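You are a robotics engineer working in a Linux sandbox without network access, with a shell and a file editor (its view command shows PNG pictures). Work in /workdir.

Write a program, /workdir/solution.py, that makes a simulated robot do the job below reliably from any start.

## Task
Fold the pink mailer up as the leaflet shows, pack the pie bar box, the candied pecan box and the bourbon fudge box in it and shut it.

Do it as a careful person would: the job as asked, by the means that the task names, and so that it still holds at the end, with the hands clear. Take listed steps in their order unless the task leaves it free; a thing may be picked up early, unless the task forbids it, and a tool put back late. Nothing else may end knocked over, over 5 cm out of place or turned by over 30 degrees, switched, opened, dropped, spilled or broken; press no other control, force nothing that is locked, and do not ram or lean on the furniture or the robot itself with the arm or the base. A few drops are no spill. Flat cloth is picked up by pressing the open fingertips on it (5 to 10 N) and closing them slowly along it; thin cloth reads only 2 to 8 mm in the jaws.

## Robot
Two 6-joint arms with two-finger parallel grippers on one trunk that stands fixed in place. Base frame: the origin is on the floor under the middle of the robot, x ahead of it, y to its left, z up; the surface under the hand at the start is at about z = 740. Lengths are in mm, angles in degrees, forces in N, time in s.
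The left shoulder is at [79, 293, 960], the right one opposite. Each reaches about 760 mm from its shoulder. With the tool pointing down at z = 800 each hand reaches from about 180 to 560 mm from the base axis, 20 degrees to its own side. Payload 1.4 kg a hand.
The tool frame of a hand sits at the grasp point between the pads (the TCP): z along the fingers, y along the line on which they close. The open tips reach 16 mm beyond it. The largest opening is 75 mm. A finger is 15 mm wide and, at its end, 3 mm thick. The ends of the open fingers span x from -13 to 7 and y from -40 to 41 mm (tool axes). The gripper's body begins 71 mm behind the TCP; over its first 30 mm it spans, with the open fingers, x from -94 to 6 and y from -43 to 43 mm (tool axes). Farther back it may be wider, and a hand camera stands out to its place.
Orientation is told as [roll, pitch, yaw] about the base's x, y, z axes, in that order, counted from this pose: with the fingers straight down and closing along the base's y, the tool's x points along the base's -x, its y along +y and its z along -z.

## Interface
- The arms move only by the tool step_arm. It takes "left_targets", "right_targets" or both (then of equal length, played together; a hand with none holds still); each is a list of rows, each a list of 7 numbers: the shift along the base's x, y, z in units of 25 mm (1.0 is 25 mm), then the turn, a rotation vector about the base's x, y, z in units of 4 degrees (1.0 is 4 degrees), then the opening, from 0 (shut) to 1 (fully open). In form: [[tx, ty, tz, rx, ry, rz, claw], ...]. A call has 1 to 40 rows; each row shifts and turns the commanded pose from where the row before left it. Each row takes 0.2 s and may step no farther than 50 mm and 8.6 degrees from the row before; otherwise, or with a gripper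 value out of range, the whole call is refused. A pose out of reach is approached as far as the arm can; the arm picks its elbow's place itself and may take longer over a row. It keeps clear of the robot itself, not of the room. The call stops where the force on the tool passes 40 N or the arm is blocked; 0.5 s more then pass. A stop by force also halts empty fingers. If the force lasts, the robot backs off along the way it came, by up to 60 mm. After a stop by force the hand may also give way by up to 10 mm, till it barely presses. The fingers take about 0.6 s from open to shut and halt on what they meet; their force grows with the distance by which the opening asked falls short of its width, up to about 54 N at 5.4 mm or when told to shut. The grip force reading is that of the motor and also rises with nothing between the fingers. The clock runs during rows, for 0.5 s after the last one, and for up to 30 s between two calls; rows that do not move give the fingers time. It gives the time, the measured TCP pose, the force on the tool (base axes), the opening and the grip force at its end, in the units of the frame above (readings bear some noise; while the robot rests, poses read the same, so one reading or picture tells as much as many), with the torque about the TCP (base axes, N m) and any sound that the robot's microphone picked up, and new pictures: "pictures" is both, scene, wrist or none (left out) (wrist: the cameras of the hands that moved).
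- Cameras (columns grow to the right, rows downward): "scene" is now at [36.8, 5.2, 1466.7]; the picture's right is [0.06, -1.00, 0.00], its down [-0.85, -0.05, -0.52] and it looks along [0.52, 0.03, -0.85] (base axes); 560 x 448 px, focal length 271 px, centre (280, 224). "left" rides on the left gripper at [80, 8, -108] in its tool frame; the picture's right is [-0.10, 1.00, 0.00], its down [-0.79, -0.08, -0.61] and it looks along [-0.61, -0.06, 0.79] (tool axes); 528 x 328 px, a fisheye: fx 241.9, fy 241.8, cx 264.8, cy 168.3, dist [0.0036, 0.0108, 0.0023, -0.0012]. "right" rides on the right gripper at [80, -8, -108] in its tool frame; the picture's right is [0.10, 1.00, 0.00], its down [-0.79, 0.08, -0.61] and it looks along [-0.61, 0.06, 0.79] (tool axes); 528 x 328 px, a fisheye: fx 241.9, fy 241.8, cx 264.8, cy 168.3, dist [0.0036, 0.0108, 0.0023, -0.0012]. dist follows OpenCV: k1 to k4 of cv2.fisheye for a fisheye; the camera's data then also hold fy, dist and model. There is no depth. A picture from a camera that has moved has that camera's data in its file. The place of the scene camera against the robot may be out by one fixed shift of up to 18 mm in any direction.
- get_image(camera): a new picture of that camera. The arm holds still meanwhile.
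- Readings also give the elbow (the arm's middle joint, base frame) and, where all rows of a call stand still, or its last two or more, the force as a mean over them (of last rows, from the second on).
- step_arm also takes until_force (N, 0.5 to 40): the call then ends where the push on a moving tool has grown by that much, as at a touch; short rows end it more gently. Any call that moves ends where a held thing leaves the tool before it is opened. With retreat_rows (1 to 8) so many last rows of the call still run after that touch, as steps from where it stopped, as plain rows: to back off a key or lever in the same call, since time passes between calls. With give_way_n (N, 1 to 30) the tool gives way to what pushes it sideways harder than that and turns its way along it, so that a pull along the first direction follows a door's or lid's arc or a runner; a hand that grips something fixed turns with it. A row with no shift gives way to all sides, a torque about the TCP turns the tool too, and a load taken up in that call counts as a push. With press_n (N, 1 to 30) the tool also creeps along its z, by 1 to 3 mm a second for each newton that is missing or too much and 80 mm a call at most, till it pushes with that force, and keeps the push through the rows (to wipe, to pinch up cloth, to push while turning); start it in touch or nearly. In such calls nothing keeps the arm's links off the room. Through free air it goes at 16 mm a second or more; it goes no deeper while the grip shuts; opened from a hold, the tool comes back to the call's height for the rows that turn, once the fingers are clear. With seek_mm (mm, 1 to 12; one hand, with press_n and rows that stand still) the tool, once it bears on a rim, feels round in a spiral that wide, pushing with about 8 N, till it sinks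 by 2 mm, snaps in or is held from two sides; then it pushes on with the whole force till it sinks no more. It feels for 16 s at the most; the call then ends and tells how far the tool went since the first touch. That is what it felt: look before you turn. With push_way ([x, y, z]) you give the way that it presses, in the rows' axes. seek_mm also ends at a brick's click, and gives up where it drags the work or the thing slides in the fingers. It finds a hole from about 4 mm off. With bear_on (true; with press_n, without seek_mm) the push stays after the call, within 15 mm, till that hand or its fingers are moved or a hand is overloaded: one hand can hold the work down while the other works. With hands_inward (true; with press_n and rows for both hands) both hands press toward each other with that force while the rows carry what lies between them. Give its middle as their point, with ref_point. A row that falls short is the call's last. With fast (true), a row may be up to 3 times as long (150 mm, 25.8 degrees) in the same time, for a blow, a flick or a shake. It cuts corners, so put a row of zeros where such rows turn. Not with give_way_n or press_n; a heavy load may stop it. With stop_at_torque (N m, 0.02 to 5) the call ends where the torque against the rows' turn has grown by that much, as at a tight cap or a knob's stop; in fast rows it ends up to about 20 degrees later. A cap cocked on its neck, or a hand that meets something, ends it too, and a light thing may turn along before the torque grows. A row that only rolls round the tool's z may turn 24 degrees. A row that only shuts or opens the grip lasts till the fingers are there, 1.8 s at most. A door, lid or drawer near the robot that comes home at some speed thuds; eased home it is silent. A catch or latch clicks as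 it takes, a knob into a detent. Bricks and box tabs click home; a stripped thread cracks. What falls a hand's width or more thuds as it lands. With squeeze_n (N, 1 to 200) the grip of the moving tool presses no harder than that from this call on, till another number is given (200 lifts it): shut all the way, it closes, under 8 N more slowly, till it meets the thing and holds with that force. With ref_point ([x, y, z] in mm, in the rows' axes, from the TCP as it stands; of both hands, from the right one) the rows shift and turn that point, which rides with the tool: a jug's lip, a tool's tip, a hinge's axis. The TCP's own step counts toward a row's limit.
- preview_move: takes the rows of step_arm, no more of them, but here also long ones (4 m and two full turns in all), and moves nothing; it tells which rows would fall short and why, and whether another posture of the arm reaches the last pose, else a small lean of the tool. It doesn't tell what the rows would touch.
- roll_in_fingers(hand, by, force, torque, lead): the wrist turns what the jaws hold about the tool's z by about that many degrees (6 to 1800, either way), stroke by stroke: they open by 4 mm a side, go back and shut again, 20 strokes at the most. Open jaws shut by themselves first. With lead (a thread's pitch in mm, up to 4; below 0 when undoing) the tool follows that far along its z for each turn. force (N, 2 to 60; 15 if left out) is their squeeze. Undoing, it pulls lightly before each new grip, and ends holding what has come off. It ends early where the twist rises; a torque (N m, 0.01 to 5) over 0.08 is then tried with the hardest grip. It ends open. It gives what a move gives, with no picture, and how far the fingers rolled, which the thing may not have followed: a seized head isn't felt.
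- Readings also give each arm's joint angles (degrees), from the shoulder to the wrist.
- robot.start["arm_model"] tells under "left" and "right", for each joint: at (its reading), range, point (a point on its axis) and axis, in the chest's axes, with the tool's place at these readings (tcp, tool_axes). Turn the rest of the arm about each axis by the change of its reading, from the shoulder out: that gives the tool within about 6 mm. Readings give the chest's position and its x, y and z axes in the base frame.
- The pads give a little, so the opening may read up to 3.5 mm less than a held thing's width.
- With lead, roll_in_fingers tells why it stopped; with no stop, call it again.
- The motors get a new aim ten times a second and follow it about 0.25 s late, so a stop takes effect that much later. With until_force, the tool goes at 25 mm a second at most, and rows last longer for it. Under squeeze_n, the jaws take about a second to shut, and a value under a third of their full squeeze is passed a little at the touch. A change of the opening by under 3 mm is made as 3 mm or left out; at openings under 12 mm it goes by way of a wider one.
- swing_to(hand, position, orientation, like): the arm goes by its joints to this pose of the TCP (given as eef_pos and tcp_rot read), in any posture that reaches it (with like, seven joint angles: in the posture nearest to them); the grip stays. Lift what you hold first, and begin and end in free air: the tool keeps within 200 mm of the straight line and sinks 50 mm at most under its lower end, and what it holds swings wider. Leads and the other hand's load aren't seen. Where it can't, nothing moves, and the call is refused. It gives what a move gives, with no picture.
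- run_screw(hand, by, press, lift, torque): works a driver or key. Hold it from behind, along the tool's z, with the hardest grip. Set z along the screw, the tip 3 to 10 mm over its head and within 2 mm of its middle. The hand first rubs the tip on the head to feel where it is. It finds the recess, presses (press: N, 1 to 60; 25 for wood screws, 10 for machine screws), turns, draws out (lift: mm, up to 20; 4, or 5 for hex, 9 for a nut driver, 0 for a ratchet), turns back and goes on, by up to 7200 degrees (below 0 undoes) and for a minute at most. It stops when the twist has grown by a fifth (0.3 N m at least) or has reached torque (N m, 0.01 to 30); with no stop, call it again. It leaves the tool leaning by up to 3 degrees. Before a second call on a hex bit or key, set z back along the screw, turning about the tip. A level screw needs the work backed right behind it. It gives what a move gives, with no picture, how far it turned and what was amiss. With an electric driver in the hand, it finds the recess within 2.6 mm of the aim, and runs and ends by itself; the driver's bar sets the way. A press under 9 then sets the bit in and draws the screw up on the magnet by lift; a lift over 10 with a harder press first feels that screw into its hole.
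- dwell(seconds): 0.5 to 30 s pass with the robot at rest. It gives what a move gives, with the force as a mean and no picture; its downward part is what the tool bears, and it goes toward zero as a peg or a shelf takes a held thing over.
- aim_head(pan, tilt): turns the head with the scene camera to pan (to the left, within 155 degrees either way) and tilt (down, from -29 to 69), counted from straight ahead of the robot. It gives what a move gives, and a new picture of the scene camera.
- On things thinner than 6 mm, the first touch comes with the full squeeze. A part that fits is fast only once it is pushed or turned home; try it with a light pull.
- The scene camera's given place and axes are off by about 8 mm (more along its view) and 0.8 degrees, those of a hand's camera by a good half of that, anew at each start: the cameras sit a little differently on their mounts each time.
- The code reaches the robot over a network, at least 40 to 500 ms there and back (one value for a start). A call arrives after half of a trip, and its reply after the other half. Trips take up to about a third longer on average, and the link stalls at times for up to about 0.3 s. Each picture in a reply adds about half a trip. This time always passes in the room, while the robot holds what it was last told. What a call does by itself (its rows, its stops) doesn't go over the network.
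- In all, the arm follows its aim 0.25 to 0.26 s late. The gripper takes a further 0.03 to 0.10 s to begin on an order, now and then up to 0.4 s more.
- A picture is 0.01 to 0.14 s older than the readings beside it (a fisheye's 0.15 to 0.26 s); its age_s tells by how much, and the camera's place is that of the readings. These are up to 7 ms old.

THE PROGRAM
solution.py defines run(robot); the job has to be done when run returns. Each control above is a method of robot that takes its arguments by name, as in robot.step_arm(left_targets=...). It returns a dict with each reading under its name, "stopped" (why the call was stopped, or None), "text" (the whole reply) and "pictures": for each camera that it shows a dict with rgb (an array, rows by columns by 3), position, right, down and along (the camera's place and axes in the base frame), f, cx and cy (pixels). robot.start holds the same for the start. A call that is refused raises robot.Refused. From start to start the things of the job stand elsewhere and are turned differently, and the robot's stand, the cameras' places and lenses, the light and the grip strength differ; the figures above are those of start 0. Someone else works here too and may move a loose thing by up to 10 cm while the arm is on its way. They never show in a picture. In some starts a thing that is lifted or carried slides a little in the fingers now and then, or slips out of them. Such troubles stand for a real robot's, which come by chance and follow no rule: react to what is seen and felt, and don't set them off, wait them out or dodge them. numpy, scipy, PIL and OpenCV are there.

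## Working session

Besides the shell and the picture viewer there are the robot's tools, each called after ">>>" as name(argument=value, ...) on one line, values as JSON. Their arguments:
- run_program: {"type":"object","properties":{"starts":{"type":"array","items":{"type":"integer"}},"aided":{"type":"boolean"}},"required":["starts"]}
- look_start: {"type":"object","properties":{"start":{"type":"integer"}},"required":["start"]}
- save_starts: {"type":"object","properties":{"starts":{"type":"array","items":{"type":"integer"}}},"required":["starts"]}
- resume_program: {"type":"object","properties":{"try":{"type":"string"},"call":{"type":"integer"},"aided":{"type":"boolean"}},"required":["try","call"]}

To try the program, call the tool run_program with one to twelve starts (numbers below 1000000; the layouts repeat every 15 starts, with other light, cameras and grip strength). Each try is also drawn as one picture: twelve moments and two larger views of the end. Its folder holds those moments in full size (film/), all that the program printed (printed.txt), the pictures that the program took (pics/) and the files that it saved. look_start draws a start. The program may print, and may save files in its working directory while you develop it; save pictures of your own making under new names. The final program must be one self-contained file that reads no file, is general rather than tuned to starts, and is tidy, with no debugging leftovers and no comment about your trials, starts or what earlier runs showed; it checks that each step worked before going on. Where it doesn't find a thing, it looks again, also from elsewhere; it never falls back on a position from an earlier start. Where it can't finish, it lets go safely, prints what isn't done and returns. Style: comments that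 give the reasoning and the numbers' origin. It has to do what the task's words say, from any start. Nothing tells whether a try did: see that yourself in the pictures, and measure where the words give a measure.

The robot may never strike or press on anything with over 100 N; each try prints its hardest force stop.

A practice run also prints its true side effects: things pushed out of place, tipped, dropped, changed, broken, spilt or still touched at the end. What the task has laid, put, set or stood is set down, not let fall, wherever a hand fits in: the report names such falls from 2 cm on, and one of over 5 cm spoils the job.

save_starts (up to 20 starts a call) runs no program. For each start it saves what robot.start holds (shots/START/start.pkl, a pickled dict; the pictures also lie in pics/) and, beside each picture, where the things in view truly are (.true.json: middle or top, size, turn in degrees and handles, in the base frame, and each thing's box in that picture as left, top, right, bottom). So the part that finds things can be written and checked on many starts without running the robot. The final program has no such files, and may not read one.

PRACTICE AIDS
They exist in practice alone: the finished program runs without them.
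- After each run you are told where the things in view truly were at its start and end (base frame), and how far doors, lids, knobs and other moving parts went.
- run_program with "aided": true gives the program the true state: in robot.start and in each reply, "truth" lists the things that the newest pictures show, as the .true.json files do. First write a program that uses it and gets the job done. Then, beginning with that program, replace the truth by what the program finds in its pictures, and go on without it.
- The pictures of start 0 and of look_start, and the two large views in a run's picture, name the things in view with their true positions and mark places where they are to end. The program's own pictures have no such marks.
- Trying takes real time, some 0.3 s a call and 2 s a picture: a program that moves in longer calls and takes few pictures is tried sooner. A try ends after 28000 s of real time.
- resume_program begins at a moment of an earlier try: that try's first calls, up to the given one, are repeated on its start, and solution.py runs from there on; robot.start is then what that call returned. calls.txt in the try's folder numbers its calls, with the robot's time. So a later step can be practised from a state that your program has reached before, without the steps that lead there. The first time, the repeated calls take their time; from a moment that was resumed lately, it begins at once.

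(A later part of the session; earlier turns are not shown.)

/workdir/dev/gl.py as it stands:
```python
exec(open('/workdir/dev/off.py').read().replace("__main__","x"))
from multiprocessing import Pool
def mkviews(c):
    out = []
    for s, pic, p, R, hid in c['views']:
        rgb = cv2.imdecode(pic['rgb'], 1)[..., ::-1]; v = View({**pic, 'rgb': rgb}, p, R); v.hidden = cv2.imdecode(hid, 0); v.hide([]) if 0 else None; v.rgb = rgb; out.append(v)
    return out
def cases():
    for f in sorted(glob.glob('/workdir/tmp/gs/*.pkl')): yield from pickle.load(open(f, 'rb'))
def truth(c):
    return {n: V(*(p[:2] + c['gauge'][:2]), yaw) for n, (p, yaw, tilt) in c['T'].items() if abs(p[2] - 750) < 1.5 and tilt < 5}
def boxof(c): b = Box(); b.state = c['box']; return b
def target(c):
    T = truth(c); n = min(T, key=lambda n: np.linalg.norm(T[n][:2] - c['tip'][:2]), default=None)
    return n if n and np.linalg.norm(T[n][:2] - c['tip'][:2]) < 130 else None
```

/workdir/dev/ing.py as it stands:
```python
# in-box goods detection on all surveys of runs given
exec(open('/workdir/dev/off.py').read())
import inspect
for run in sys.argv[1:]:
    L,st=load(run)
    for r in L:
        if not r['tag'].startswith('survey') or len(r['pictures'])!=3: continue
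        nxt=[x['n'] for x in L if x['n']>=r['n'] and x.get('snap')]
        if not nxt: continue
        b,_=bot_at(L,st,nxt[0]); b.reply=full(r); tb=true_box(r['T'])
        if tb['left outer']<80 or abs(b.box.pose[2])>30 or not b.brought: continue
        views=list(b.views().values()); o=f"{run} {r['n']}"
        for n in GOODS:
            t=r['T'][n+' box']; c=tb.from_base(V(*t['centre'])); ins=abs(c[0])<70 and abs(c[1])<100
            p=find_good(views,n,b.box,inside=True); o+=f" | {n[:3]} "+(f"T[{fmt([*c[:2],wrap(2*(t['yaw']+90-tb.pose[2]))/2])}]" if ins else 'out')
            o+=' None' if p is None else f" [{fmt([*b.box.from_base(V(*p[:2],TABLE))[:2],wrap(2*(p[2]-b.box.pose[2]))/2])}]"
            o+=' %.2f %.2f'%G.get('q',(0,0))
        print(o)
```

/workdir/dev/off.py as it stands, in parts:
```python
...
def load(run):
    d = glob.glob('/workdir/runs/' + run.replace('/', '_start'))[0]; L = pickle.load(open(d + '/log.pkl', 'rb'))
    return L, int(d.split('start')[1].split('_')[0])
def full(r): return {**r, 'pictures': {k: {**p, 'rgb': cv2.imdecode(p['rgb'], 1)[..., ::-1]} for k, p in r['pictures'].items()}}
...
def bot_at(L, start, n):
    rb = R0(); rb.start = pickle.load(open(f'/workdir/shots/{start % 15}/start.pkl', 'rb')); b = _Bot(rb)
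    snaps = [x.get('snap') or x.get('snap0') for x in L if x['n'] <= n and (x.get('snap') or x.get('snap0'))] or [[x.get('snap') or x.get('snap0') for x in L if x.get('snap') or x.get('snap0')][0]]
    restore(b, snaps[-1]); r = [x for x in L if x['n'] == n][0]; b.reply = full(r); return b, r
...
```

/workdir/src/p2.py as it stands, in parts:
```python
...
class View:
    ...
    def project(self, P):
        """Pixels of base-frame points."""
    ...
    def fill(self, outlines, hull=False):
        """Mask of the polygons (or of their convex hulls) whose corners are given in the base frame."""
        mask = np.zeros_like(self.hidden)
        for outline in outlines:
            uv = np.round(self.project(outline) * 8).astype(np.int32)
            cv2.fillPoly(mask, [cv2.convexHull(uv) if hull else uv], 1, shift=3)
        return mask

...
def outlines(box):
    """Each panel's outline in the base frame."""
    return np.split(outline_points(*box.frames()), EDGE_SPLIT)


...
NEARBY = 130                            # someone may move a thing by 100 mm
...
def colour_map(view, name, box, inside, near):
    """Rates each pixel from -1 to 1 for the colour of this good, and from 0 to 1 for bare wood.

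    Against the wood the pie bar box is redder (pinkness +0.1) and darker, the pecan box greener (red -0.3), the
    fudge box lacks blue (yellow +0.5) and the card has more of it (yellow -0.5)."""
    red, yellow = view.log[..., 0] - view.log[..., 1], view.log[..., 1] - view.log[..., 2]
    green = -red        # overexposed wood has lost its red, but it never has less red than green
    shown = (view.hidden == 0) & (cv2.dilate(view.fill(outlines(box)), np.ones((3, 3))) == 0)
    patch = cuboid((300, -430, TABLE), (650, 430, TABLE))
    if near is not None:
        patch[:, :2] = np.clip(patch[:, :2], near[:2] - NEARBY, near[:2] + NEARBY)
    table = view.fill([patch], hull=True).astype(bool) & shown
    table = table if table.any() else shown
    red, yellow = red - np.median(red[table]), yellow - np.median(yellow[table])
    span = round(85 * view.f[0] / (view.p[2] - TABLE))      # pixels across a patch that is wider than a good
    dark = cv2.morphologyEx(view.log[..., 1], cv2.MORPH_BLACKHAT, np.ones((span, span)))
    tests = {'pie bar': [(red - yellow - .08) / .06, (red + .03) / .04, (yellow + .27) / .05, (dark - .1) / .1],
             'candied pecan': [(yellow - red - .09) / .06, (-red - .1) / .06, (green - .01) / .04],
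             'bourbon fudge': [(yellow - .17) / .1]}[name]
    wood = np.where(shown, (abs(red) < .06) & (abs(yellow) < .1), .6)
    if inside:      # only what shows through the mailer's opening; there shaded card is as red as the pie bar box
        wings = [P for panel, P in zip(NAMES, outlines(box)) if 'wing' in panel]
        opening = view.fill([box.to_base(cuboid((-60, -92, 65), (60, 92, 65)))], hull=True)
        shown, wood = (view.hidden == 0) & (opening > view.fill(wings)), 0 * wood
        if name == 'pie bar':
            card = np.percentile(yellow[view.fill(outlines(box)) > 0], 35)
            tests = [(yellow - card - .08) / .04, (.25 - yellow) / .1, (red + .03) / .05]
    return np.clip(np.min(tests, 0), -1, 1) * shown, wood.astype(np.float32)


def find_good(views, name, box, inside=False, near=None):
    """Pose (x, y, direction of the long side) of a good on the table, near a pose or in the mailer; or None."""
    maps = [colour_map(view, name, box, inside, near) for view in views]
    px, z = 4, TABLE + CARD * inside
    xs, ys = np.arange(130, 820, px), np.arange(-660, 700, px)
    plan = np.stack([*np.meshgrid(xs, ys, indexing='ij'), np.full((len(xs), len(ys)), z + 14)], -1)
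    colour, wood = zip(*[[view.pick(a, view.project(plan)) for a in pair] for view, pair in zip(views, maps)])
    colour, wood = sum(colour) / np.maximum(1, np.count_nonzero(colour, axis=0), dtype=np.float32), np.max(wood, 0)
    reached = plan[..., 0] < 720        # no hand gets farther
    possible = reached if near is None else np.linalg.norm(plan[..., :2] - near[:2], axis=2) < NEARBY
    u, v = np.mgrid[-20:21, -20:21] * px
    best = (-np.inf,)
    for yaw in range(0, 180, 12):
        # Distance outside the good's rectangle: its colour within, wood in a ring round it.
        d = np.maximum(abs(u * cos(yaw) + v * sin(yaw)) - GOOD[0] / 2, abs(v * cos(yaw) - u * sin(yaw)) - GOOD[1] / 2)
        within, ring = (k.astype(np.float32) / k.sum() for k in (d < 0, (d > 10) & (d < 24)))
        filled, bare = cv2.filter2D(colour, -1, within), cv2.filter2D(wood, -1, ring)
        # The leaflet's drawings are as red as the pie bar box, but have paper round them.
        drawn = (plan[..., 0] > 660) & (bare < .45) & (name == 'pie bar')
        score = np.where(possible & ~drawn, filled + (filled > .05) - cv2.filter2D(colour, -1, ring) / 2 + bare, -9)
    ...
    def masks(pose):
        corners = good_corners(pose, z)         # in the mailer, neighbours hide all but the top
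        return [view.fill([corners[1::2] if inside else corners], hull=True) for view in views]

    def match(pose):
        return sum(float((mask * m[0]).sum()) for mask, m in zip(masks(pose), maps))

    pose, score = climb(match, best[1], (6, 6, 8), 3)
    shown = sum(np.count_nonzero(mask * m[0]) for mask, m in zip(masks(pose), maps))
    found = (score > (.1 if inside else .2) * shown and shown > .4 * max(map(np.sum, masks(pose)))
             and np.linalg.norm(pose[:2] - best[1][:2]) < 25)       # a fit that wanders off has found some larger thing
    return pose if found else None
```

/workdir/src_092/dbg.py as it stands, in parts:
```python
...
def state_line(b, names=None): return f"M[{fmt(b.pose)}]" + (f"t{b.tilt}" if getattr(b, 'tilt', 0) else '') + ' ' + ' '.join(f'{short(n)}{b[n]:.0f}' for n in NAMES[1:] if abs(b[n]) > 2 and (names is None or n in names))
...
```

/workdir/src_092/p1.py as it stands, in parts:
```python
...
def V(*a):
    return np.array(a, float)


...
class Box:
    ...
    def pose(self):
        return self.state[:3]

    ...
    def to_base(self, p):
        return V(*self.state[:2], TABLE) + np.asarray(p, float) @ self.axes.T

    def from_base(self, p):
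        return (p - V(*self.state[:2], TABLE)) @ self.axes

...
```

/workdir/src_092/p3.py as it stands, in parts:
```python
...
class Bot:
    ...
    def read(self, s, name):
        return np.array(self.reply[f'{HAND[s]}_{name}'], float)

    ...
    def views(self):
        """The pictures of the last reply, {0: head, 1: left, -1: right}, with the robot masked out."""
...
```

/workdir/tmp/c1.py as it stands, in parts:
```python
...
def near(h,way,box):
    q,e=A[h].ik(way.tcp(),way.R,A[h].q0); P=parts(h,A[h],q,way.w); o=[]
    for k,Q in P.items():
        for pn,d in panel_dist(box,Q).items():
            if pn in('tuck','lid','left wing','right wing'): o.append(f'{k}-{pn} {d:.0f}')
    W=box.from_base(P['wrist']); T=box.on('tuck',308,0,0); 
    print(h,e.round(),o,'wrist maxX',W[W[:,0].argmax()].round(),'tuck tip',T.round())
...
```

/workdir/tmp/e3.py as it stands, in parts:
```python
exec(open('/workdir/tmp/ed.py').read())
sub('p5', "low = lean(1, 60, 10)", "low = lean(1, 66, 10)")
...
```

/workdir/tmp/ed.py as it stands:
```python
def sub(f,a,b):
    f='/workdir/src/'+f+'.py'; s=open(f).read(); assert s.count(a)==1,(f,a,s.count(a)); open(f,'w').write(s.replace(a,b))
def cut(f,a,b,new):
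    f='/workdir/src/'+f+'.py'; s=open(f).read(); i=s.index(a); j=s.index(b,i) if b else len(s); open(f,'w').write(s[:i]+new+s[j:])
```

```bash
cd /workdir; for d in runs/095_start*; do echo $d; grep "raise_walls" $d/trace.txt | tail -8 | cut -c1-170 | sed -n '3,8p'; done; cat tmp/ge.out
```

```text
runs/095_start206
96 raise_walls:1349 r[246,-2,7]F[3,2,-2]w0
97 raise_walls:1350 r[81,-7,91]F[3,-2,1]w0 M[404,34,-89] fr160 ba74 li17 tu58 Lfe-71 Rfe-71
98 raise_walls:1351 r[16,-7,39]F[8,-2,18]w0 M[404,34,-89] fr160 ba140 tu50 Lfe-71 Lbe-6 Rfe-71 Rbe-6
99 raise_walls:1352 r[9,-8,25]F[3,-0,20]w0 M[404,34,-89] fr160 ba155 li-18 tu42 Lfe-71 Lbe-55 Lwi-4 Rfe-71 Rbe-55 Rwi-4
100 raise_walls:1353 l[-150,14,66]F[1,-0,-2]w0 r[156,-2,104]F[-1,1,-3]w0
== 101 raise_walls M[404,32,-89] fr96 ba91 tu46 Lfe-39 Lbe-26 Rfe-39 Rbe-26 | m0.97 e[-1,2,-0]
runs/095_start213
117 raise_walls:1349 r[245,-0,8]F[2,2,-2]w0
118 raise_walls:1350 r[82,-2,90]F[3,-2,1]w0 M[413,26,-91] fr159 ba72 li18 tu55 Lfe-67 Rfe-67
119 raise_walls:1351 r[20,-1,38]F[8,-3,17]w0 M[413,26,-91] fr159 ba140 tu49 Lfe-67 Lbe-4 Rfe-67 Rbe-4
120 raise_walls:1352 r[13,-2,25]F[4,0,21]w0 M[413,26,-91] fr159 ba154 li-17 tu41 Lfe-67 Lbe-50 Rfe-67 Rbe-50
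121 raise_walls:1353 l[-150,14,70]F[0,-1,-1]w0 r[157,-1,106]F[0,3,-2]w0
== 122 raise_walls M[413,22,-92] fr95 ba90 tu44 Lfe-37 Lbe-23 Rfe-38 Rbe-23 | m0.82 e[1,2,-1]
runs/095_start214
97 raise_walls:1349 r[246,1,8]F[2,2,-2]w0
98 raise_walls:1350 r[86,-1,90]F[2,-1,-1]w0 M[410,32,-90] fr159 ba72 li17 tu57 Lfe-68 Rfe-68
99 raise_walls:1351 r[23,-0,39]F[7,-1,17]w0 M[410,32,-90] fr159 ba140 tu49 Lfe-68 Lbe-5 Rfe-68 Rbe-5
100 raise_walls:1352 r[16,-1,26]F[3,-0,22]w0 M[410,32,-90] fr159 ba154 li-18 tu40 Lfe-68 Lbe-51 Rfe-68 Rbe-51
101 raise_walls:1353 l[-149,15,69]F[1,-2,-1]w0 r[158,3,104]F[-1,-0,-2]w0
== 103 raise_walls M[410,30,-91] fr95 ba90 tu45 Lfe-38 Lbe-23 Rfe-38 Rbe-23 | m0.68 e[1,1,-1]
runs/095_start217
96 raise_walls:1349 r[244,-0,6]F[1,3,-2]w0
97 raise_walls:1350 r[85,-2,89]F[3,-2,2]w0 M[409,40,-89] fr160 ba71 li16 tu56 Lfe-70 Rfe-70
98 raise_walls:1351 r[21,-2,37]F[10,-2,16]w0 M[409,40,-89] fr160 ba140 tu48 Lfe-70 Lbe-6 Rfe-70 Rbe-6
99 raise_walls:1352 r[15,-3,25]F[4,-0,22]w0 M[409,40,-89] fr160 ba154 li-16 tu39 Lfe-71 Lbe-49 Rfe-71 Rbe-49
100 raise_walls:1353 l[-149,15,69]F[1,-1,1]w0 r[156,1,104]F[-1,-0,-1]w0
== 101 raise_walls M[410,38,-89] fr96 ba89 tu44 Lfe-40 Lbe-22 Rfe-40 Rbe-22 | m0.92 e[-1,1,-0]
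runs/095_start221
98 raise_walls:1349 r[245,-1,6]F[2,2,-3]w0
99 raise_walls:1350 r[81,-3,90]F[3,0,2]w0 M[403,40,-88] fr159 ba72 li17 tu57 Lfe-69 Rfe-69
100 raise_walls:1351 r[19,-4,36]F[7,-1,16]w0 M[403,40,-88] fr159 ba139 tu51 Lfe-69 Lbe-4 Rfe-69 Rbe-4
101 raise_walls:1352 r[13,-5,24]F[4,-0,20]w0 M[403,40,-88] fr159 ba153 li-15 tu42 Lfe-69 Lbe-47 Rfe-69 Rbe-47
102 raise_walls:1353 l[-151,12,68]F[1,0,-0]w0 r[156,1,105]F[-1,0,-3]w0
== 103 raise_walls M[403,38,-88] fr95 ba89 tu45 Lfe-38 Lbe-21 Rfe-38 Rbe-21 | m0.96 e[-1,2,-0]
runs/095_start222
108 raise_walls:1349 r[245,-2,6]F[0,3,-3]w0
109 raise_walls:1350 r[86,-4,90]F[3,-2,1]w0 M[401,34,-90] fr159 ba72 li17 tu56 Lfe-68 Rfe-68
110 raise_walls:1351 r[23,-5,38]F[9,-3,19]w0 M[401,34,-90] fr159 ba140 tu48 Lfe-68 Lbe-6 Rfe-68 Rbe-6
111 raise_walls:1352 r[16,-6,25]F[4,-0,24]w0 M[401,34,-90] fr160 ba156 li-20 tu40 Lfe-68 Lbe-57 Lwi-5 Rfe-68 Rbe-57 Rwi-5
112 raise_walls:1353 l[-152,16,69]F[1,-2,0]w0 r[156,0,105]F[-1,0,-3]w0
== 113 raise_walls M[401,31,-90] fr96 ba92 tu45 Lfe-37 Lbe-28 Rfe-37 Rbe-28 | m0.82 e[0,1,-1]
head pie bar 106 missed 0 wrong 0 p50/p95/max [[3.5, 3.1, 2.0], [10.8, 11.8, 6.5], [14.0, 12.0, 22.0]] absent 56
head candied pecan 142 missed 0 wrong 0 p50/p95/max [[3.2, 3.3, 2.0], [10.5, 10.9, 7.0], [16.0, 15.0, 11.0]] absent 20
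head bourbon fudge 162 missed 0 wrong 0 p50/p95/max [[4.8, 3.7, 1.0], [11.6, 10.0, 5.0], [17.0, 13.0, 8.0]] absent 0
wrist pie bar 84 missed 0 wrong 0 p50/p95/max [[2.8, 1.6, 1.0], [16.1, 10.8, 2.0], [22.0, 13.2, 9.0]] absent 0
wrist candied pecan 77 missed 0 wrong 1 p50/p95/max [[4.0, 2.1, 1.0], [13.1, 7.0, 2.0], [15.8, 7.8, 3.0]] absent 0
wrist bourbon fudge 109 missed 0 wrong 1 p50/p95/max [[5.8, 2.2, 1.0], [13.7, 10.1, 2.0], [16.5, 13.0, 3.0]] absent 0
082/7 268 wrist candied pecan 596,485,170 T 580,452,-7 
091/108 51 head pie bar 501,398,160 T 509,408,178 
091/116 20 wrist bourbon fudge 487,-374,89 T 502,-342,91 
092/219 31 wrist pie bar 367,324,116 T 375,321,107 
092/219 307 wrist pie bar 336,408,6 T 348,414,177 
092/222 41 head pie bar 377,401,158 T 379,408,0 
092/222 49 head pie bar 378,396,160 T 379,408,0 
092/222 332 head pie bar 378,-101,-8 T None 
092/222 332 head candied pecan 505,409,168 T 503,413,179 
092/222 346 head candied pecan 506,410,170 T 503,413,179 
092/222 377 head pie bar 368,-100,-8 T None 
092/222 390 head pie bar 360,-96,160 T None 
709s
```

```bash
cd /workdir && ls tmp/gs | grep 222; cat > tmp/q.py <<'E'
exec(open('/workdir/dev/gl.py').read())
f = glob.glob('/workdir/tmp/gs/*092*222*')[0]
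for c in pickle.load(open(f, 'rb')):
    if c['kind'] == 'head' and c['n'] in (332,):
        vs = mkviews(c); b = boxof(c); print(state_line(b), truth(c))
        ims = []
        for v in vs:
            m, _ = colour_map(v, 'pie bar', b, False, None)
            im = np.clip(np.exp(v.log) - 12, 0, 255).astype(np.uint8)[..., ::-1].copy(); o = im.copy(); o[m > 0] = (0, 255, 0)
            cs, _ = cv2.findContours(v.fill(outlines(b)), cv2.RETR_LIST, cv2.CHAIN_APPROX_NONE); cv2.drawContours(o, cs, -1, (255, 0, 0), 1)
            ims.append(np.vstack([im, o]))
        cv2.imwrite('/workdir/tmp/a.png', np.hstack(ims))
E
./mk ""; python3 tmp/q.py
```

```text
092_222.pkl
M[392,2,-4] fr91 ba90 li-26 tu43 Lfe87 Lbe91 Lwi98 Lou97 Lto97 Lin98 Rfe91 Rbe89 Rwi98 Rou85 Rto90 Rin103 {'candied pecan': array([503.4, 413.2, 179. ]), 'bourbon fudge': array([ 377.4, -413.8,   -1. ])}
```

View /workdir/tmp/a.png

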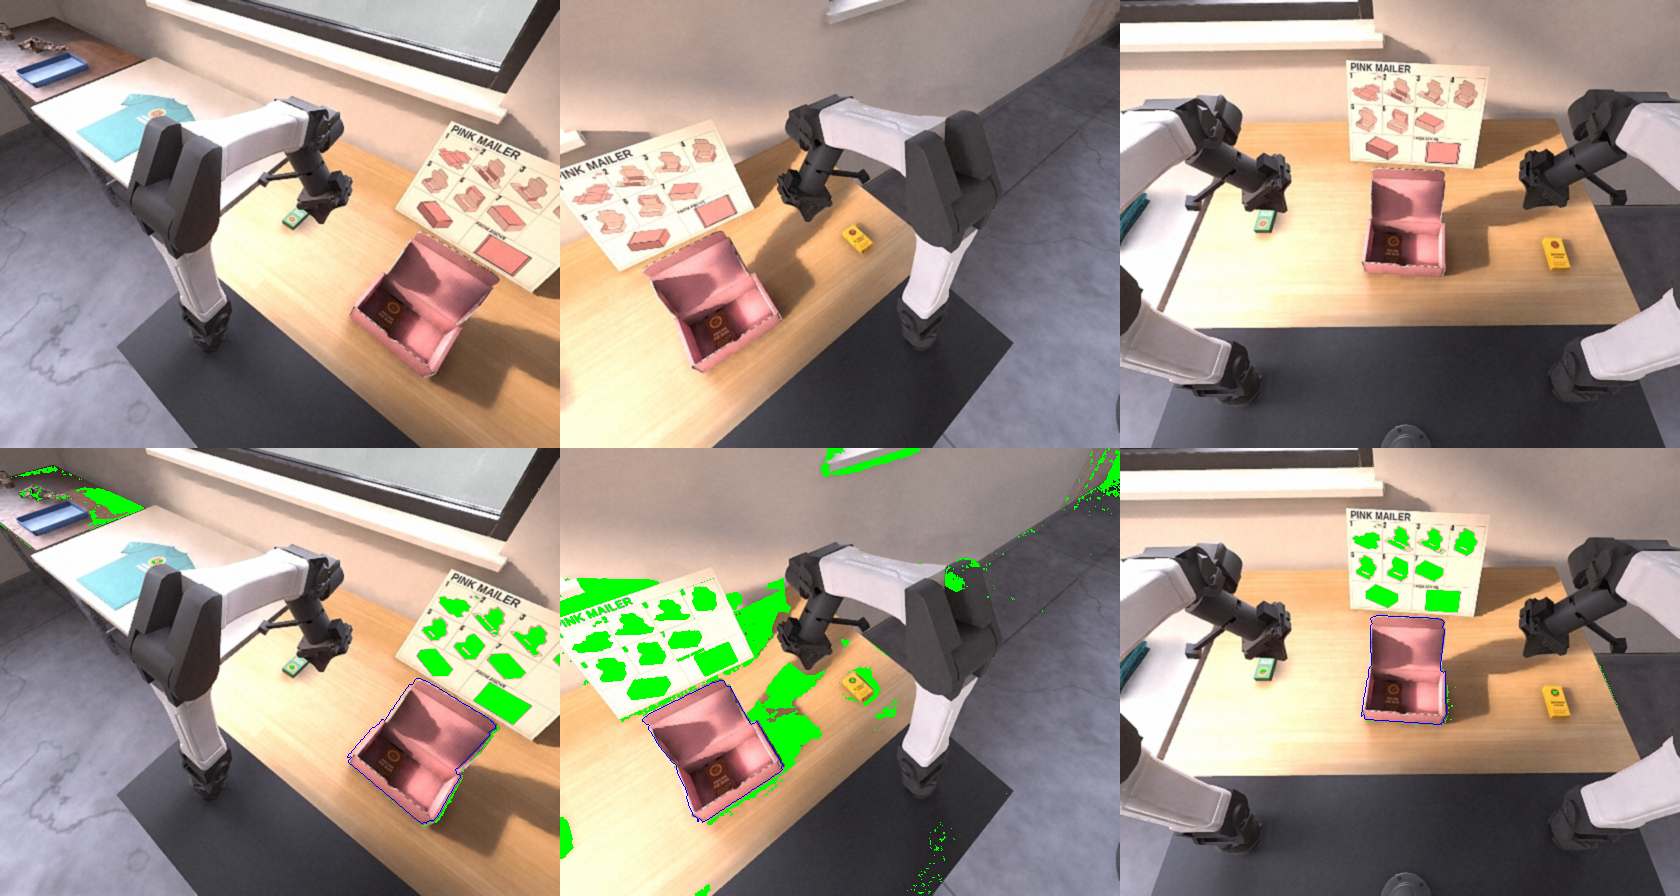

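```bash
cd /workdir && cat > tmp/e4.py <<'E'
exec(open('/workdir/tmp/ed.py').read())
sub('p2', """    reached = plan[..., 0] < 720        # no hand gets farther
    possible = reached if near is None else np.linalg.norm(plan[..., :2] - near[:2], axis=2) < NEARBY
""", """    reached = plan[..., 0] < 720        # no hand gets farther
    possible = reached if near is None else np.linalg.norm(plan[..., :2] - near[:2], axis=2) < NEARBY
    possible &= (abs(box.from_base(plan)[..., :2]) < (80, 120)).all(-1) == inside       # the floor and its walls
""")
E
python3 tmp/e4.py; ./mk ""; cat > tmp/q.py <<'E'
exec(open('/workdir/dev/gl.py').read())
f = glob.glob('/workdir/tmp/gs/*092*222*')[0]
for c in pickle.load(open(f, 'rb')):
    if c['kind'] == 'head':
        vs = mkviews(c); b = boxof(c); T = truth(c)
        p = find_good(vs, 'pie bar', b); print(c['n'], p, T.get('pie bar'))
E
python3 tmp/q.py; python3 dev/ing.py 092/212 092/215 092/219 2>&1 | cut -c1-200 | sed 's/ 0.00 0.00//g'
```

```text
19 [308. 305. 128.] [307. 307. -54.]
30 [308. 306. 124.] [307. 307. -54.]
41 [377.  401.2 158. ] [379. 408.   0.]
45 [378.  403.5 182. ] [379. 408.   0.]
49 [377.8 396.  160. ] [379. 408.   0.]
60 [382.5 406.    2. ] [379. 408.   0.]
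298 [384.2 407.5   2. ] [381.4 413.2   0. ]
307 [381.2 406.   -7. ] [381.4 413.2   0. ]
316 [382.  406.8   2. ] [381.4 413.2   0. ]
328 None None
332 None None
336 [ 382.8 -102.8  -16. ] None
342 None None
346 None None
355 None None
359 None None
363 None None
369 None None
373 [ 382. -102.   -8.] None
377 [ 390. -102.   -1.] None
382 None None
386 None None
390 [ 452. -104.    4.] None
395 None None
399 None None
Traceback (most recent call last):
  File "/workdir/dev/ing.py", line 5, in <module>
    L,st=load(run)
         ~~~~^^^^^
  File "<string>", line 6, in load
IndexError: list index out of range
```

```bash
cd /workdir && cat > tmp/e4.py <<'E'
exec(open('/workdir/tmp/ed.py').read())
sub('p2', """    possible &= (abs(box.from_base(plan)[..., :2]) < (80, 120)).all(-1) == inside       # the floor and its walls
""", "")
cut('p2', "    found = (score > (.1 if", None, """    strayed = np.linalg.norm(pose[:2] - best[1][:2]) > 25       # then the colour belongs to some larger thing
    within_walls = (abs(box.from_base(V(*pose[:2], z))[:2]) < (80, 120)).all()
    if strayed or within_walls != inside:
        return None
    return pose if score > (.1 if inside else .2) * shown and shown > .4 * max(map(np.sum, masks(pose))) else None
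""")
E
python3 tmp/e4.py; ./mk ""; python3 tmp/q.py | tail -16 | tr '\n' ';'; ls runs/092_start212; ls runs/*/log.pkl | tail -30 | tr '\n' ' '
```

```text
328 None None;332 None None;336 None None;342 None None;346 None None;355 None None;359 None None;363 None None;369 None None;373 None None;377 None None;382 None None;386 None None;390 None None;395 None None;399 None None;runs/091_start108/log.pkl runs/091_start116/log.pkl runs/091_start128/log.pkl runs/091_start202/log.pkl runs/091_start207/log.pkl runs/091_start208/log.pkl runs/091_start211/log.pkl runs/091_start212/log.pkl runs/091_start213/log.pkl runs/091_start214/log.pkl runs/092_start202/log.pkl runs/092_start207/log.pkl runs/092_start208/log.pkl runs/092_start211/log.pkl runs/092_start215/log.pkl runs/092_start216/log.pkl runs/092_start217/log.pkl runs/092_start218/log.pkl runs/092_start219/log.pkl runs/092_start220/log.pkl runs/092_start221/log.pkl runs/092_start222/log.pkl runs/093_start221/log.pkl runs/094_start221/log.pkl runs/095_start206/log.pkl runs/095_start213/log.pkl runs/095_start214/log.pkl runs/095_start217/log.pkl runs/095_start221/log.pkl runs/095_start222/log.pkl ls: cannot access 'runs/092_start212': No such file or directory
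```

```bash
cd /workdir && python3 dev/ing.py 092/211 092/215 092/219 2>&1 | cut -c1-200 | sed 's/ 0.00 0.00//g'; OMP_NUM_THREADS=1 python3 dev/dry2.py 4 q; ./mk final; awk 'length>120' solution.py; python3 -m pyflakes solution.py 2>&1 | head; cp -r src src_096; cp solution.py final_096.py
```

```text
092/211 292 | pie T[1,32,-1] [4,33,-4] | can out None | bou out None
092/211 304 | pie T[1,32,-1] [2,31,4] | can T[-0,-32,0] [-2,-29,-1] | bou out None
092/211 308 | pie T[2,52,-3] [10,51,-4] | can T[1,-53,2] [1,-53,4] | bou out None
092/211 320 | pie T[2,52,-3] [6,53,-4] | can T[1,-55,3] [-1,-51,0] | bou T[1,-2,-1] [1,-2,1]
092/215 285 | pie T[-2,34,0] [-1,30,12] | can out None | bou out None
092/215 297 | pie T[-2,34,0] [-0,28,4] | can T[0,-27,0] [3,-25,3] | bou out None
092/215 301 | pie T[-1,53,-3] [-0,54,8] | can T[1,-51,3] [1,-49,-0] | bou out None
092/215 313 | pie T[-1,53,-3] [3,50,4] | can T[2,-54,3] [2,-51,2] | bou T[1,-1,0] [0,2,-4]
092/219 314 | pie T[17,41,0] [14,41,2] | can out None | bou out None
092/219 326 | pie T[17,41,0] [14,39,4] | can T[-8,-26,0] None | bou out None
092/219 331 | pie T[16,54,-5] [13,55,-2] | can T[-8,-51,3] None | bou out None
092/219 343 | pie T[16,54,-5] [16,53,-6] | can T[-7,-55,2] None | bou T[-1,-0,1] [-3,1,2]
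   park bou 528,-297,168 27 -> 380,-415,0
   park pie 386,239,52 27 -> 500,415,0
  ! crease_tuck:1289 ARMS 27@12 /13
time 793 calls 299
python3.13: No module named pyflakes
```

```bash
cd /workdir && cat > tmp/e4.py <<'E'
exec(open('/workdir/tmp/ed.py').read())
sub('p2', """    green = -red        # overexposed wood has lost its red, but it never has less red than green
""", """    # Overexposed wood has lost its red, but it never has less red than green. In the mailer the light is pink.
    green = -red + inside
""")
E
python3 tmp/e4.py; ./mk ""; python3 dev/ing.py 092/219 092/216 092/217 092/218 092/220 2>&1 | cut -c1-200 | sed 's/ 0.00 0.00//g'
```

```text
092/219 314 | pie T[17,41,0] [14,41,2] | can out None | bou out None
092/219 326 | pie T[17,41,0] [14,39,4] | can T[-8,-26,0] None | bou out None
092/219 331 | pie T[16,54,-5] [13,55,-2] | can T[-8,-51,3] None | bou out None
092/219 343 | pie T[16,54,-5] [16,53,-6] | can T[-7,-55,2] [-11,-53,2] | bou T[-1,-0,1] [-3,1,2]
092/216 315 | pie T[2,31,1] [2,29,-2] | can out None | bou out None
092/216 328 | pie T[2,31,1] [4,29,3] | can T[2,-30,1] [-0,-27,-1] | bou out None
092/216 333 | pie T[2,50,-2] [2,44,-4] | can T[2,-55,3] [4,-56,2] | bou out None
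092/216 345 | pie T[3,52,-3] [3,51,-2] | can T[2,-55,3] [2,-54,4] | bou T[0,-1,1] [0,2,-0]
092/217 288 | pie T[-2,34,-1] [-0,32,-1] | can out None | bou out None
092/217 301 | pie T[-2,34,-1] [-2,32,3] | can T[-3,-32,0] [-5,-33,-1] | bou out None
092/217 306 | pie T[0,53,-3] [2,53,-9] | can T[-3,-53,2] [-2,-50,3] | bou out None
092/217 318 | pie T[1,56,-5] [0,55,-0] | can T[-3,-53,2] [-2,-52,2] | bou T[2,3,-1] [2,1,-1]
092/218 322 | pie T[-3,32,0] [-3,26,4] | can out None | bou out None
092/218 334 | pie T[-3,32,0] [-2,23,-4] | can T[-1,-29,1] [-2,-27,1] | bou out None
092/218 338 | pie T[-2,52,-3] [-1,48,-4] | can T[-1,-53,2] [-1,-56,4] | bou out None
092/218 350 | pie T[-2,53,-3] [-2,51,0] | can T[-1,-53,2] [-2,-53,1] | bou T[1,1,1] [1,0,3]
092/220 281 | pie T[-1,35,-1] [-1,34,-3] | can out None | bou out None
092/220 293 | pie T[-1,35,-1] [-3,32,-1] | can T[-1,-27,-1] [-3,-22,-4] | bou out None
092/220 297 | pie T[0,54,-3] [2,53,-7] | can T[1,-51,3] [-3,-50,1] | bou out None
092/220 309 | pie T[-1,54,-4] [3,54,1] | can T[-0,-54,4] [-2,-51,-3] | bou T[-2,-0,0] [-4,2,1]
```

```bash
cd /workdir && cat > tmp/q.py <<'E'
exec(open('/workdir/dev/off.py').read())
L,st=load('092/219'); r=[r for r in L if r['n']==326][0]
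nxt=[x['n'] for x in L if x['n']>=r['n'] and x.get('snap')]
b,_=bot_at(L,st,nxt[0]); b.reply=full(r); ims=[]
for v in b.views().values():
    m,_=colour_map(v,'candied pecan',b.box,True,None)
    im = np.clip(np.exp(v.log) - 12, 0, 255).astype(np.uint8)[..., ::-1].copy(); o = im.copy(); o[m > 0] = (0, 255, 0); o[m<0]=o[m<0]//2+np.uint8([127,0,0])
    c=v.project(b.box.to_base((0,0,30))).astype(int); s=np.s_[max(0,c[1]-70):max(0,c[1]-70)+140, c[0]-80:c[0]+80]
    ims.append(cv2.resize(np.vstack([im[s],o[s]]),None,fx=2,fy=2))
cv2.imwrite('/workdir/tmp/a.png', np.hstack(ims))
E
python3 tmp/q.py
```

```text
(no output)
```

View /workdir/tmp/a.png

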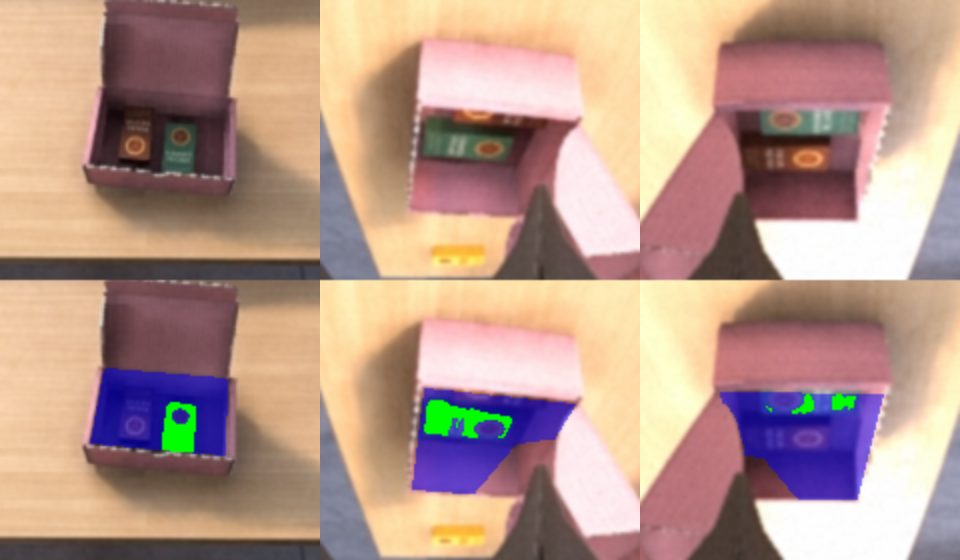

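```bash
cd /workdir && cat > tmp/e4.py <<'E'
exec(open('/workdir/tmp/ed.py').read())
sub('p2', """    # Overexposed wood has lost its red, but it never has less red than green. In the mailer the light is pink.
    green = -red + inside
""", """    green = -red        # overexposed wood has lost its red, but it never has less red than green
""")
sub('p2', """            tests = [(yellow - card - .08) / .04, (.25 - yellow) / .1, (red + .03) / .05]
""", """            tests = [(yellow - card - .08) / .04, (.25 - yellow) / .1, (red + .03) / .05]
        elif name == 'candied pecan':       # in the pink light it is grey, but all else has 0.2 more red than green
            tests = [(green + .1) / .05, .5 - view.glare]
""")
E
python3 tmp/e4.py; ./mk ""; timeout 550 python3 dev/ing.py 092/219 092/216 092/202 092/207 092/208 092/222 091/108 091/116 091/128 091/213 2>&1 | cut -c1-200 | sed 's/ 0.00 0.00//g' | awk -F'|' '{print $1 $3}' | paste - - - -
```

```text
092/219 314  can out None 	092/219 326  can T[-8,-26,0] [-9,-26,-1] 	092/219 331  can T[-8,-51,3] [-11,-51,6] 	092/219 343  can T[-7,-55,2] [-8,-53,6] 
092/216 315  can out None 	092/216 328  can T[2,-30,1] [-0,-28,-1] 	092/216 333  can T[2,-55,3] [2,-58,4] 	092/216 345  can T[2,-55,3] [2,-54,4] 
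092/202 324  can out None 	092/202 336  can T[-2,-28,0] [-1,-28,3] 	092/202 340  can T[-2,-49,1] [-2,-49,-2] 	092/202 352  can T[-1,-51,2] [-2,-53,-3] 
092/207 299  can out None 	092/207 311  can T[2,-29,-1] [-1,-27,-0] 	092/207 315  can T[4,-54,4] [1,-53,4] 	092/207 327  can T[4,-56,5] [3,-50,4] 
092/208 291  can out None 	092/208 303  can T[-3,-29,0] [-5,-27,-1] 	092/208 307  can T[-2,-56,2] [-5,-55,-4] 	092/208 319  can T[-2,-57,2] [-3,-55,2] 
092/222 324  can out None 	092/222 337  can out None 	092/222 351  can out None 	092/222 364  can out None 
092/222 378  can out None 	092/222 391  can out None 	092/222 404  can out None 	091/108 310  can out None 
091/108 322  can T[-3,-27,0] [-3,-27,-1] 	091/108 326  can T[-2,-51,2] None 	091/108 338  can T[-1,-53,3] None 	091/116 283  can out None 
091/116 295  can T[-2,-27,-1] [-4,-26,1] 	091/116 299  can T[-1,-53,1] [-2,-51,1] 	091/116 311  can T[-1,-54,2] [-2,-57,5] 	091/128 302  can out None 
091/128 314  can T[-2,-29,0] [-3,-29,-1] 	091/128 318  can T[-2,-51,3] [-4,-56,4] 	091/128 330  can T[-2,-51,3] [-3,-50,1] 	091/213 295  can out None 
091/213 309  can T[-3,-29,-1] [-4,-28,4] 	091/213 313  can T[-2,-56,1] [-2,-59,4] 	091/213 325  can T[-2,-57,2] [-3,-57,-0] 	
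```

```bash
cd /workdir && sed -i 's/tests = \[(green + .1) \/ .05, .5 - view.glare\]/tests = [(green + .1) \/ .05, 1 - 2. * view.glare]/' src/p2.py; ./mk ""; timeout 550 python3 dev/ing.py 092/219 092/202 092/208 092/222 091/108 091/116 092/211 2>&1 | cut -c1-200 | sed 's/ 0.00 0.00//g' | awk -F'|' '{print $1 $3}' | paste - - - -
```

```text
092/219 314  can out None 	092/219 326  can T[-8,-26,0] [-9,-24,-2] 	092/219 331  can T[-8,-51,3] [-9,-48,10] 	092/219 343  can T[-7,-55,2] [-7,-53,6] 
092/202 324  can out None 	092/202 336  can T[-2,-28,0] [-2,-28,3] 	092/202 340  can T[-2,-49,1] [-2,-49,-2] 	092/202 352  can T[-1,-51,2] [-2,-53,-3] 
092/208 291  can out None 	092/208 303  can T[-3,-29,0] [-5,-27,-1] 	092/208 307  can T[-2,-56,2] [-3,-53,0] 	092/208 319  can T[-2,-57,2] [-3,-55,2] 
092/222 324  can out None 	092/222 337  can out None 	092/222 351  can out None 	092/222 364  can out None 
092/222 378  can out None 	092/222 391  can out None 	092/222 404  can out None 	091/108 310  can out None 
091/108 322  can T[-3,-27,0] [-3,-27,-1] 	091/108 326  can T[-2,-51,2] [-1,-54,3] 	091/108 338  can T[-1,-53,3] [-1,-52,5] 	091/116 283  can out None 
091/116 295  can T[-2,-27,-1] [-3,-24,-2] 	091/116 299  can T[-1,-53,1] [-2,-51,1] 	091/116 311  can T[-1,-54,2] [-2,-51,-3] 	092/211 292  can out None 
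092/211 304  can T[-0,-32,0] [-1,-29,0] 	092/211 308  can T[1,-53,2] [-1,-54,4] 	092/211 320  can T[1,-55,3] [1,-54,4] 	
```

```bash
cd /workdir && OMP_NUM_THREADS=1 python3 dev/dry2.py 4 q; ./mk final; awk 'length>120' solution.py; rm -rf src_096; cp -r src src_096; cp solution.py final_096.py; tail -5 solution.py
```

```text
   park bou 528,-297,168 27 -> 380,-415,0
   park pie 386,239,52 27 -> 500,415,0
  ! crease_tuck:1291 ARMS 27@12 /13
time 793 calls 299
        survey(bot)
        work(bot)
    except (Failed, robot.Refused) as reason:
        withdraw(bot)
        print(f'Not done: {undone(bot)} ({reason}).')
```

>>> run_program(starts=[223,224,225,226,227,228,229,230,231,232,233,234])

```text
start 223: the program ran to its end; ended at 1163 s after 369 calls; force stops 0; side effects: none; picture: runs/096_start223/film.png
truly, at the start (base frame, mm): pink mailer middle [452.0, 54.0, 741.0], turned -124.0 degrees; pie bar box middle [409.0, 417.0, 750.0], turned 73.0 degrees; pink mailer inside top [456.0, 51.0, 743.0], turned -124.0 degrees; candied pecan box middle [692.0, 342.0, 750.0], turned 9.0 degrees; bourbon fudge box middle [503.0, -201.0, 750.0], turned 48.0 degrees; pink mailer right front ear middle [302.0, 0.0, 741.0], turned to -0.0 degrees (shut 90.0, open 0.0); pink mailer right wall top middle [357.0, -87.0, 741.0], turned to 0.0 degrees (shut 90.0, open 0.0); pink mailer right inner wall middle [338.0, -115.0, 741.0], turned to 0.0 degrees (shut 90.0, open 0.0); pink mailer right outer wall middle [377.0, -58.0, 741.0], turned to 0.0 degrees (shut 90.0, open 0.0); pink mailer left front ear middle [446.0, 213.0, 741.0], turned to -0.0 degrees (shut 90.0, open 0.0); pink mailer front wall middle [373.0, 107.0, 741.0], turned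 to 0.0 degrees (shut 90.0, open 0.0); pink mailer right back ear middle [458.0, -106.0, 741.0], turned to 0.0 degrees (shut 90.0, open 0.0); pink mailer left wall top middle [548.0, 194.0, 741.0], turned to 0.0 degrees (shut 90.0, open 0.0); pink mailer left outer wall middle [528.0, 165.0, 741.0], turned to 0.0 degrees (shut 90.0, open 0.0); pink mailer left inner wall middle [567.0, 223.0, 741.0], turned to 0.0 degrees (shut 90.0, open 0.0); pink mailer back wall middle [531.0, 0.0, 741.0], turned to -0.0 degrees (shut 90.0, open 0.0)
truly, at the end (base frame, mm): pink mailer front wall middle [394.0, 108.0, 773.0], turned to 89.2 degrees (shut 90.0, open 0.0); pink mailer lid middle [401.0, 44.0, 802.0], turned to 90.9 degrees (shut 90.0, open 0.0); pink mailer left wall top middle [501.0, 55.0, 805.0], turned to 84.3 degrees (shut 90.0, open 0.0); pink mailer right wall top middle [302.0, 33.0, 805.0], turned to 83.6 degrees (shut 90.0, open 0.0); pink mailer back wall middle [408.0, -19.0, 773.0], turned to 91.2 degrees (shut 90.0, open 0.0); pink mailer left inner wall middle [497.0, 54.0, 774.0], turned to 95.0 degrees (shut 90.0, open 0.0); pink mailer left outer wall middle [504.0, 55.0, 773.0], turned to 89.6 degrees (shut 90.0, open 0.0); pink mailer right inner wall middle [306.0, 33.0, 774.0], turned to 95.7 degrees (shut 90.0, open 0.0); pink mailer right outer wall middle [298.0, 33.0, 773.0], turned to 89.6 degrees (shut 90.0, open 0.0)
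truly, parts that move: pink mailer right front ear turns from 90 (shut) to 0 (open) degrees: -0 at the start, -68 to 166.7 on the way, 89.6 at the end; pink mailer right wall top turns from 90 (shut) to 0 (open) degrees: 0 at the start, 0 to 99.5 on the way, 83.6 at the end; pink mailer right inner wall turns from 90 (shut) to 0 (open) degrees: 0 at the start, 0 to 111 on the way, 95.7 at the end; pink mailer right outer wall turns from 90 (shut) to 0 (open) degrees: 0 at the start, 0 to 90.4 on the way, 89.6 at the end; pink mailer left front ear turns from 90 (shut) to 0 (open) degrees: -0 at the start, -68 to 166.2 on the way, 89.6 at the end; pink mailer front wall turns from 90 (shut) to 0 (open) degrees: 0 at the start, 0 to 159.4 on the way, 89.2 at the end; pink mailer right back ear turns from 90 (shut) to 0 (open) degrees: 0 at the start, -53.5 to 156.3 on the way, 89.6 at the end; pink mailer left wall top turns from 90 (shut) to 0 (open) degrees: 0 at the start, -0.1 to 99.3 on the way, 84.3 at the end

start 224: the program ran to its end; ended at 1124 s after 345 calls; force stops 0; side effects: none; picture: runs/096_start224/film.png
truly, at the start (base frame, mm): pink mailer middle [513.0, -52.0, 741.0], turned 9.0 degrees; pie bar box middle [312.0, 320.0, 750.0], turned 22.0 degrees; pink mailer inside top [513.0, -48.0, 743.0], turned 9.0 degrees; candied pecan box middle [497.0, 393.0, 750.0], turned -5.0 degrees; bourbon fudge box middle [377.0, -222.0, 750.0], turned 52.0 degrees; pink mailer left inner wall middle [312.0, -83.0, 741.0], turned to 0.0 degrees (shut 90.0, open 0.0); pink mailer left wall top middle [346.0, -78.0, 741.0], turned to 0.0 degrees (shut 90.0, open 0.0); pink mailer left lid wing middle [370.0, 119.0, 741.0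], turned to 0.0 degrees (shut 90.0, open 0.0); pink mailer left outer wall middle [380.0, -72.0, 741.0], turned to 0.0 degrees (shut 90.0, open 0.0); pink mailer left front ear middle [401.0, -164.0, 741.0], turned to -0.0 degrees (shut 90.0, open 0.0); pink mailer tuck flap middle [471.0, 225.0, 741.0], turned to -0.0 degrees (shut 90.0, open 0.0); pink mailer left back ear middle [372.0, 22.0, 741.0], turned to 0.0 degrees (shut 90.0, open 0.0); pink mailer lid middle [485.0, 136.0, 741.0], turned to 0.0 degrees (shut 90.0, open 0.0); pink mailer back wall middle [499.0, 43.0, 741.0], turned to -0.0 degrees (shut 90.0, open 0.0); pink mailer front wall middle [528.0, -146.0, 741.0], turned to 0.0 degrees (shut 90.0, open 0.0); pink mailer right lid wing middle [599.0, 155.0, 741.0], turned to 0.0 degrees (shut 90.0, open 0.0)
truly, at the end (base frame, mm): pink mailer front wall middle [404.0, 93.0, 773.0], turned to 89.2 degrees (shut 90.0, open 0.0); pink mailer lid middle [407.0, 29.0, 802.0], turned to 90.9 degrees (shut 90.0, open 0.0); pink mailer left wall top middle [507.0, 34.0, 805.0], turned to 81.9 degrees (shut 90.0, open 0.0); pink mailer right wall top middle [307.0, 23.0, 805.0], turned to 80.9 degrees (shut 90.0, open 0.0); pink mailer back wall middle [411.0, -34.0, 773.0], turned to 91.2 degrees (shut 90.0, open 0.0); pink mailer left inner wall middle [504.0, 34.0, 774.0], turned to 97.4 degrees (shut 90.0, open 0.0); pink mailer right inner wall middle [311.0, 24.0, 775.0], turned to 98.4 degrees (shut 90.0, open 0.0); pink mailer left outer wall middle [511.0, 35.0, 773.0], turned to 89.6 degrees (shut 90.0, open 0.0); pink mailer right outer wall middle [304.0, 23.0, 773.0], turned to 89.6 degrees (shut 90.0, open 0.0)
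truly, parts that move: pink mailer left inner wall turns from 90 (shut) to 0 (open) degrees: 0 at the start, 0 to 110.9 on the way, 97.4 at the end; pink mailer left wall top turns from 90 (shut) to 0 (open) degrees: 0 at the start, -0.1 to 99.4 on the way, 81.9 at the end; pink mailer left lid wing turns from 90 (shut) to 0 (open) degrees: 0 at the start, -4.5 to 172 on the way, 95.4 at the end; pink mailer left outer wall turns from 90 (shut) to 0 (open) degrees: 0 at the start, -0.1 to 90.4 on the way, 89.6 at the end; pink mailer left front ear turns from 90 (shut) to 0 (open) degrees: -0 at the start, -68.5 to 166.2 on the way, 89.6 at the end; pink mailer tuck flap turns from 90 (shut) to 0 (open) degrees: -0 at the start, -0 to 125.1 on the way, 88.7 at the end; pink mailer left back ear turns from 90 (shut) to 0 (open) degrees: 0 at the start, -58.3 to 159.5 on the way, 89.6 at the end; pink mailer lid turns from 90 (shut) to 0 (open) degrees: 0 at the start, -49.5 to 90.9 on the way, 90.9 at the end

start 225: the program ran to its end; ended at 986 s after 325 calls; force stops 0; side effects: none; picture: runs/096_start225/film.png
truly, at the start (base frame, mm): pink mailer middle [470.0, 28.0, 741.0], turned 126.0 degrees; pie bar box middle [590.0, 273.0, 750.0], turned -43.0 degrees; pink mailer inside top [467.0, 26.0, 743.0], turned 126.0 degrees; candied pecan box middle [342.0, 393.0, 750.0], turned -176.0 degrees; bourbon fudge box middle [421.0, -357.0, 750.0], turned -54.0 degrees; pink mailer lid middle [317.0, -83.0, 741.0], turned to 0.0 degrees (shut 90.0, open 0.0); pink mailer tuck flap middle [244.0, -136.0, 741.0], turned to -0.0 degrees (shut 90.0, open 0.0); pink mailer left lid wing middle [383.0, -177.0, 741.0], turned to 0.0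 degrees (shut 90.0, open 0.0); pink mailer back wall middle [393.0, -28.0, 741.0], turned to -0.0 degrees (shut 90.0, open 0.0); pink mailer right lid wing middle [248.0, 10.0, 741.0], turned to 0.0 degrees (shut 90.0, open 0.0); pink mailer left back ear middle [469.0, -131.0, 741.0], turned to 0.0 degrees (shut 90.0, open 0.0); pink mailer right inner wall middle [351.0, 194.0, 741.0], turned to 0.0 degrees (shut 90.0, open 0.0); pink mailer right wall top middle [371.0, 166.0, 741.0], turned to 0.0 degrees (shut 90.0, open 0.0); pink mailer right back ear middle [319.0, 77.0, 741.0], turned to 0.0 degrees (shut 90.0, open 0.0); pink mailer right outer wall middle [392.0, 138.0, 741.0], turned to 0.0 degrees (shut 90.0, open 0.0); pink mailer right front ear middle [472.0, 187.0, 741.0], turned to -0.0 degrees (shut 90.0, open 0.0)
truly, at the end (base frame, mm): pink mailer front wall middle [403.0, 97.0, 773.0], turned to 89.2 degrees (shut 90.0, open 0.0); pink mailer tuck flap middle [403.0, 94.0, 772.0], turned to 88.7 degrees (shut 90.0, open 0.0); pink mailer lid middle [405.0, 33.0, 802.0], turned to 90.9 degrees (shut 90.0, open 0.0); pink mailer left wall top middle [505.0, 37.0, 805.0], turned to 82.8 degrees (shut 90.0, open 0.0); pink mailer right wall top middle [305.0, 29.0, 805.0], turned to 83.2 degrees (shut 90.0, open 0.0); pink mailer right lid wing middle [315.0, 30.0, 779.0], turned to 94.9 degrees (shut 90.0, open 0.0); pink mailer back wall middle [408.0, -30.0, 773.0], turned to 91.2 degrees (shut 90.0, open 0.0); pink mailer left inner wall middle [502.0, 37.0, 774.0], turned to 96.5 degrees (shut 90.0, open 0.0); pink mailer right inner wall middle [309.0, 29.0, 774.0], turned to 96.1 degrees (shut 90.0, open 0.0); pink mailer left outer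 wall middle [509.0, 37.0, 773.0], turned to 89.6 degrees (shut 90.0, open 0.0); pink mailer right outer wall middle [302.0, 29.0, 773.0], turned to 89.6 degrees (shut 90.0, open 0.0); leaflet middle [799.0, 112.0, 873.0], turned -77.0 degrees
truly, parts that move: pink mailer lid turns from 90 (shut) to 0 (open) degrees: 0 at the start, -51.3 to 90.9 on the way, 90.9 at the end; pink mailer tuck flap turns from 90 (shut) to 0 (open) degrees: -0 at the start, -0 to 119.8 on the way, 88.7 at the end; pink mailer left lid wing turns from 90 (shut) to 0 (open) degrees: 0 at the start, -0.8 to 172 on the way, 95.2 at the end; pink mailer back wall turns from 90 (shut) to 0 (open) degrees: -0 at the start, -0.7 to 154.5 on the way, 91.2 at the end; pink mailer right lid wing turns from 90 (shut) to 0 (open) degrees: 0 at the start, -0.8 to 172 on the way, 94.9 at the end; pink mailer left back ear turns from 90 (shut) to 0 (open) degrees: 0 at the start, -51.3 to 157.8 on the way, 89.6 at the end; pink mailer right inner wall turns from 90 (shut) to 0 (open) degrees: 0 at the start, 0 to 109.7 on the way, 96.1 at the end; pink mailer right wall top turns from 90 (shut) to 0 (open) degrees: 0 at the start, 0 to 99.3 on the way, 83.2 at the end

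start 226: the program ran to its end; ended at 1046 s after 362 calls; force stops 0; side effects: none; picture: runs/096_start226/film.png
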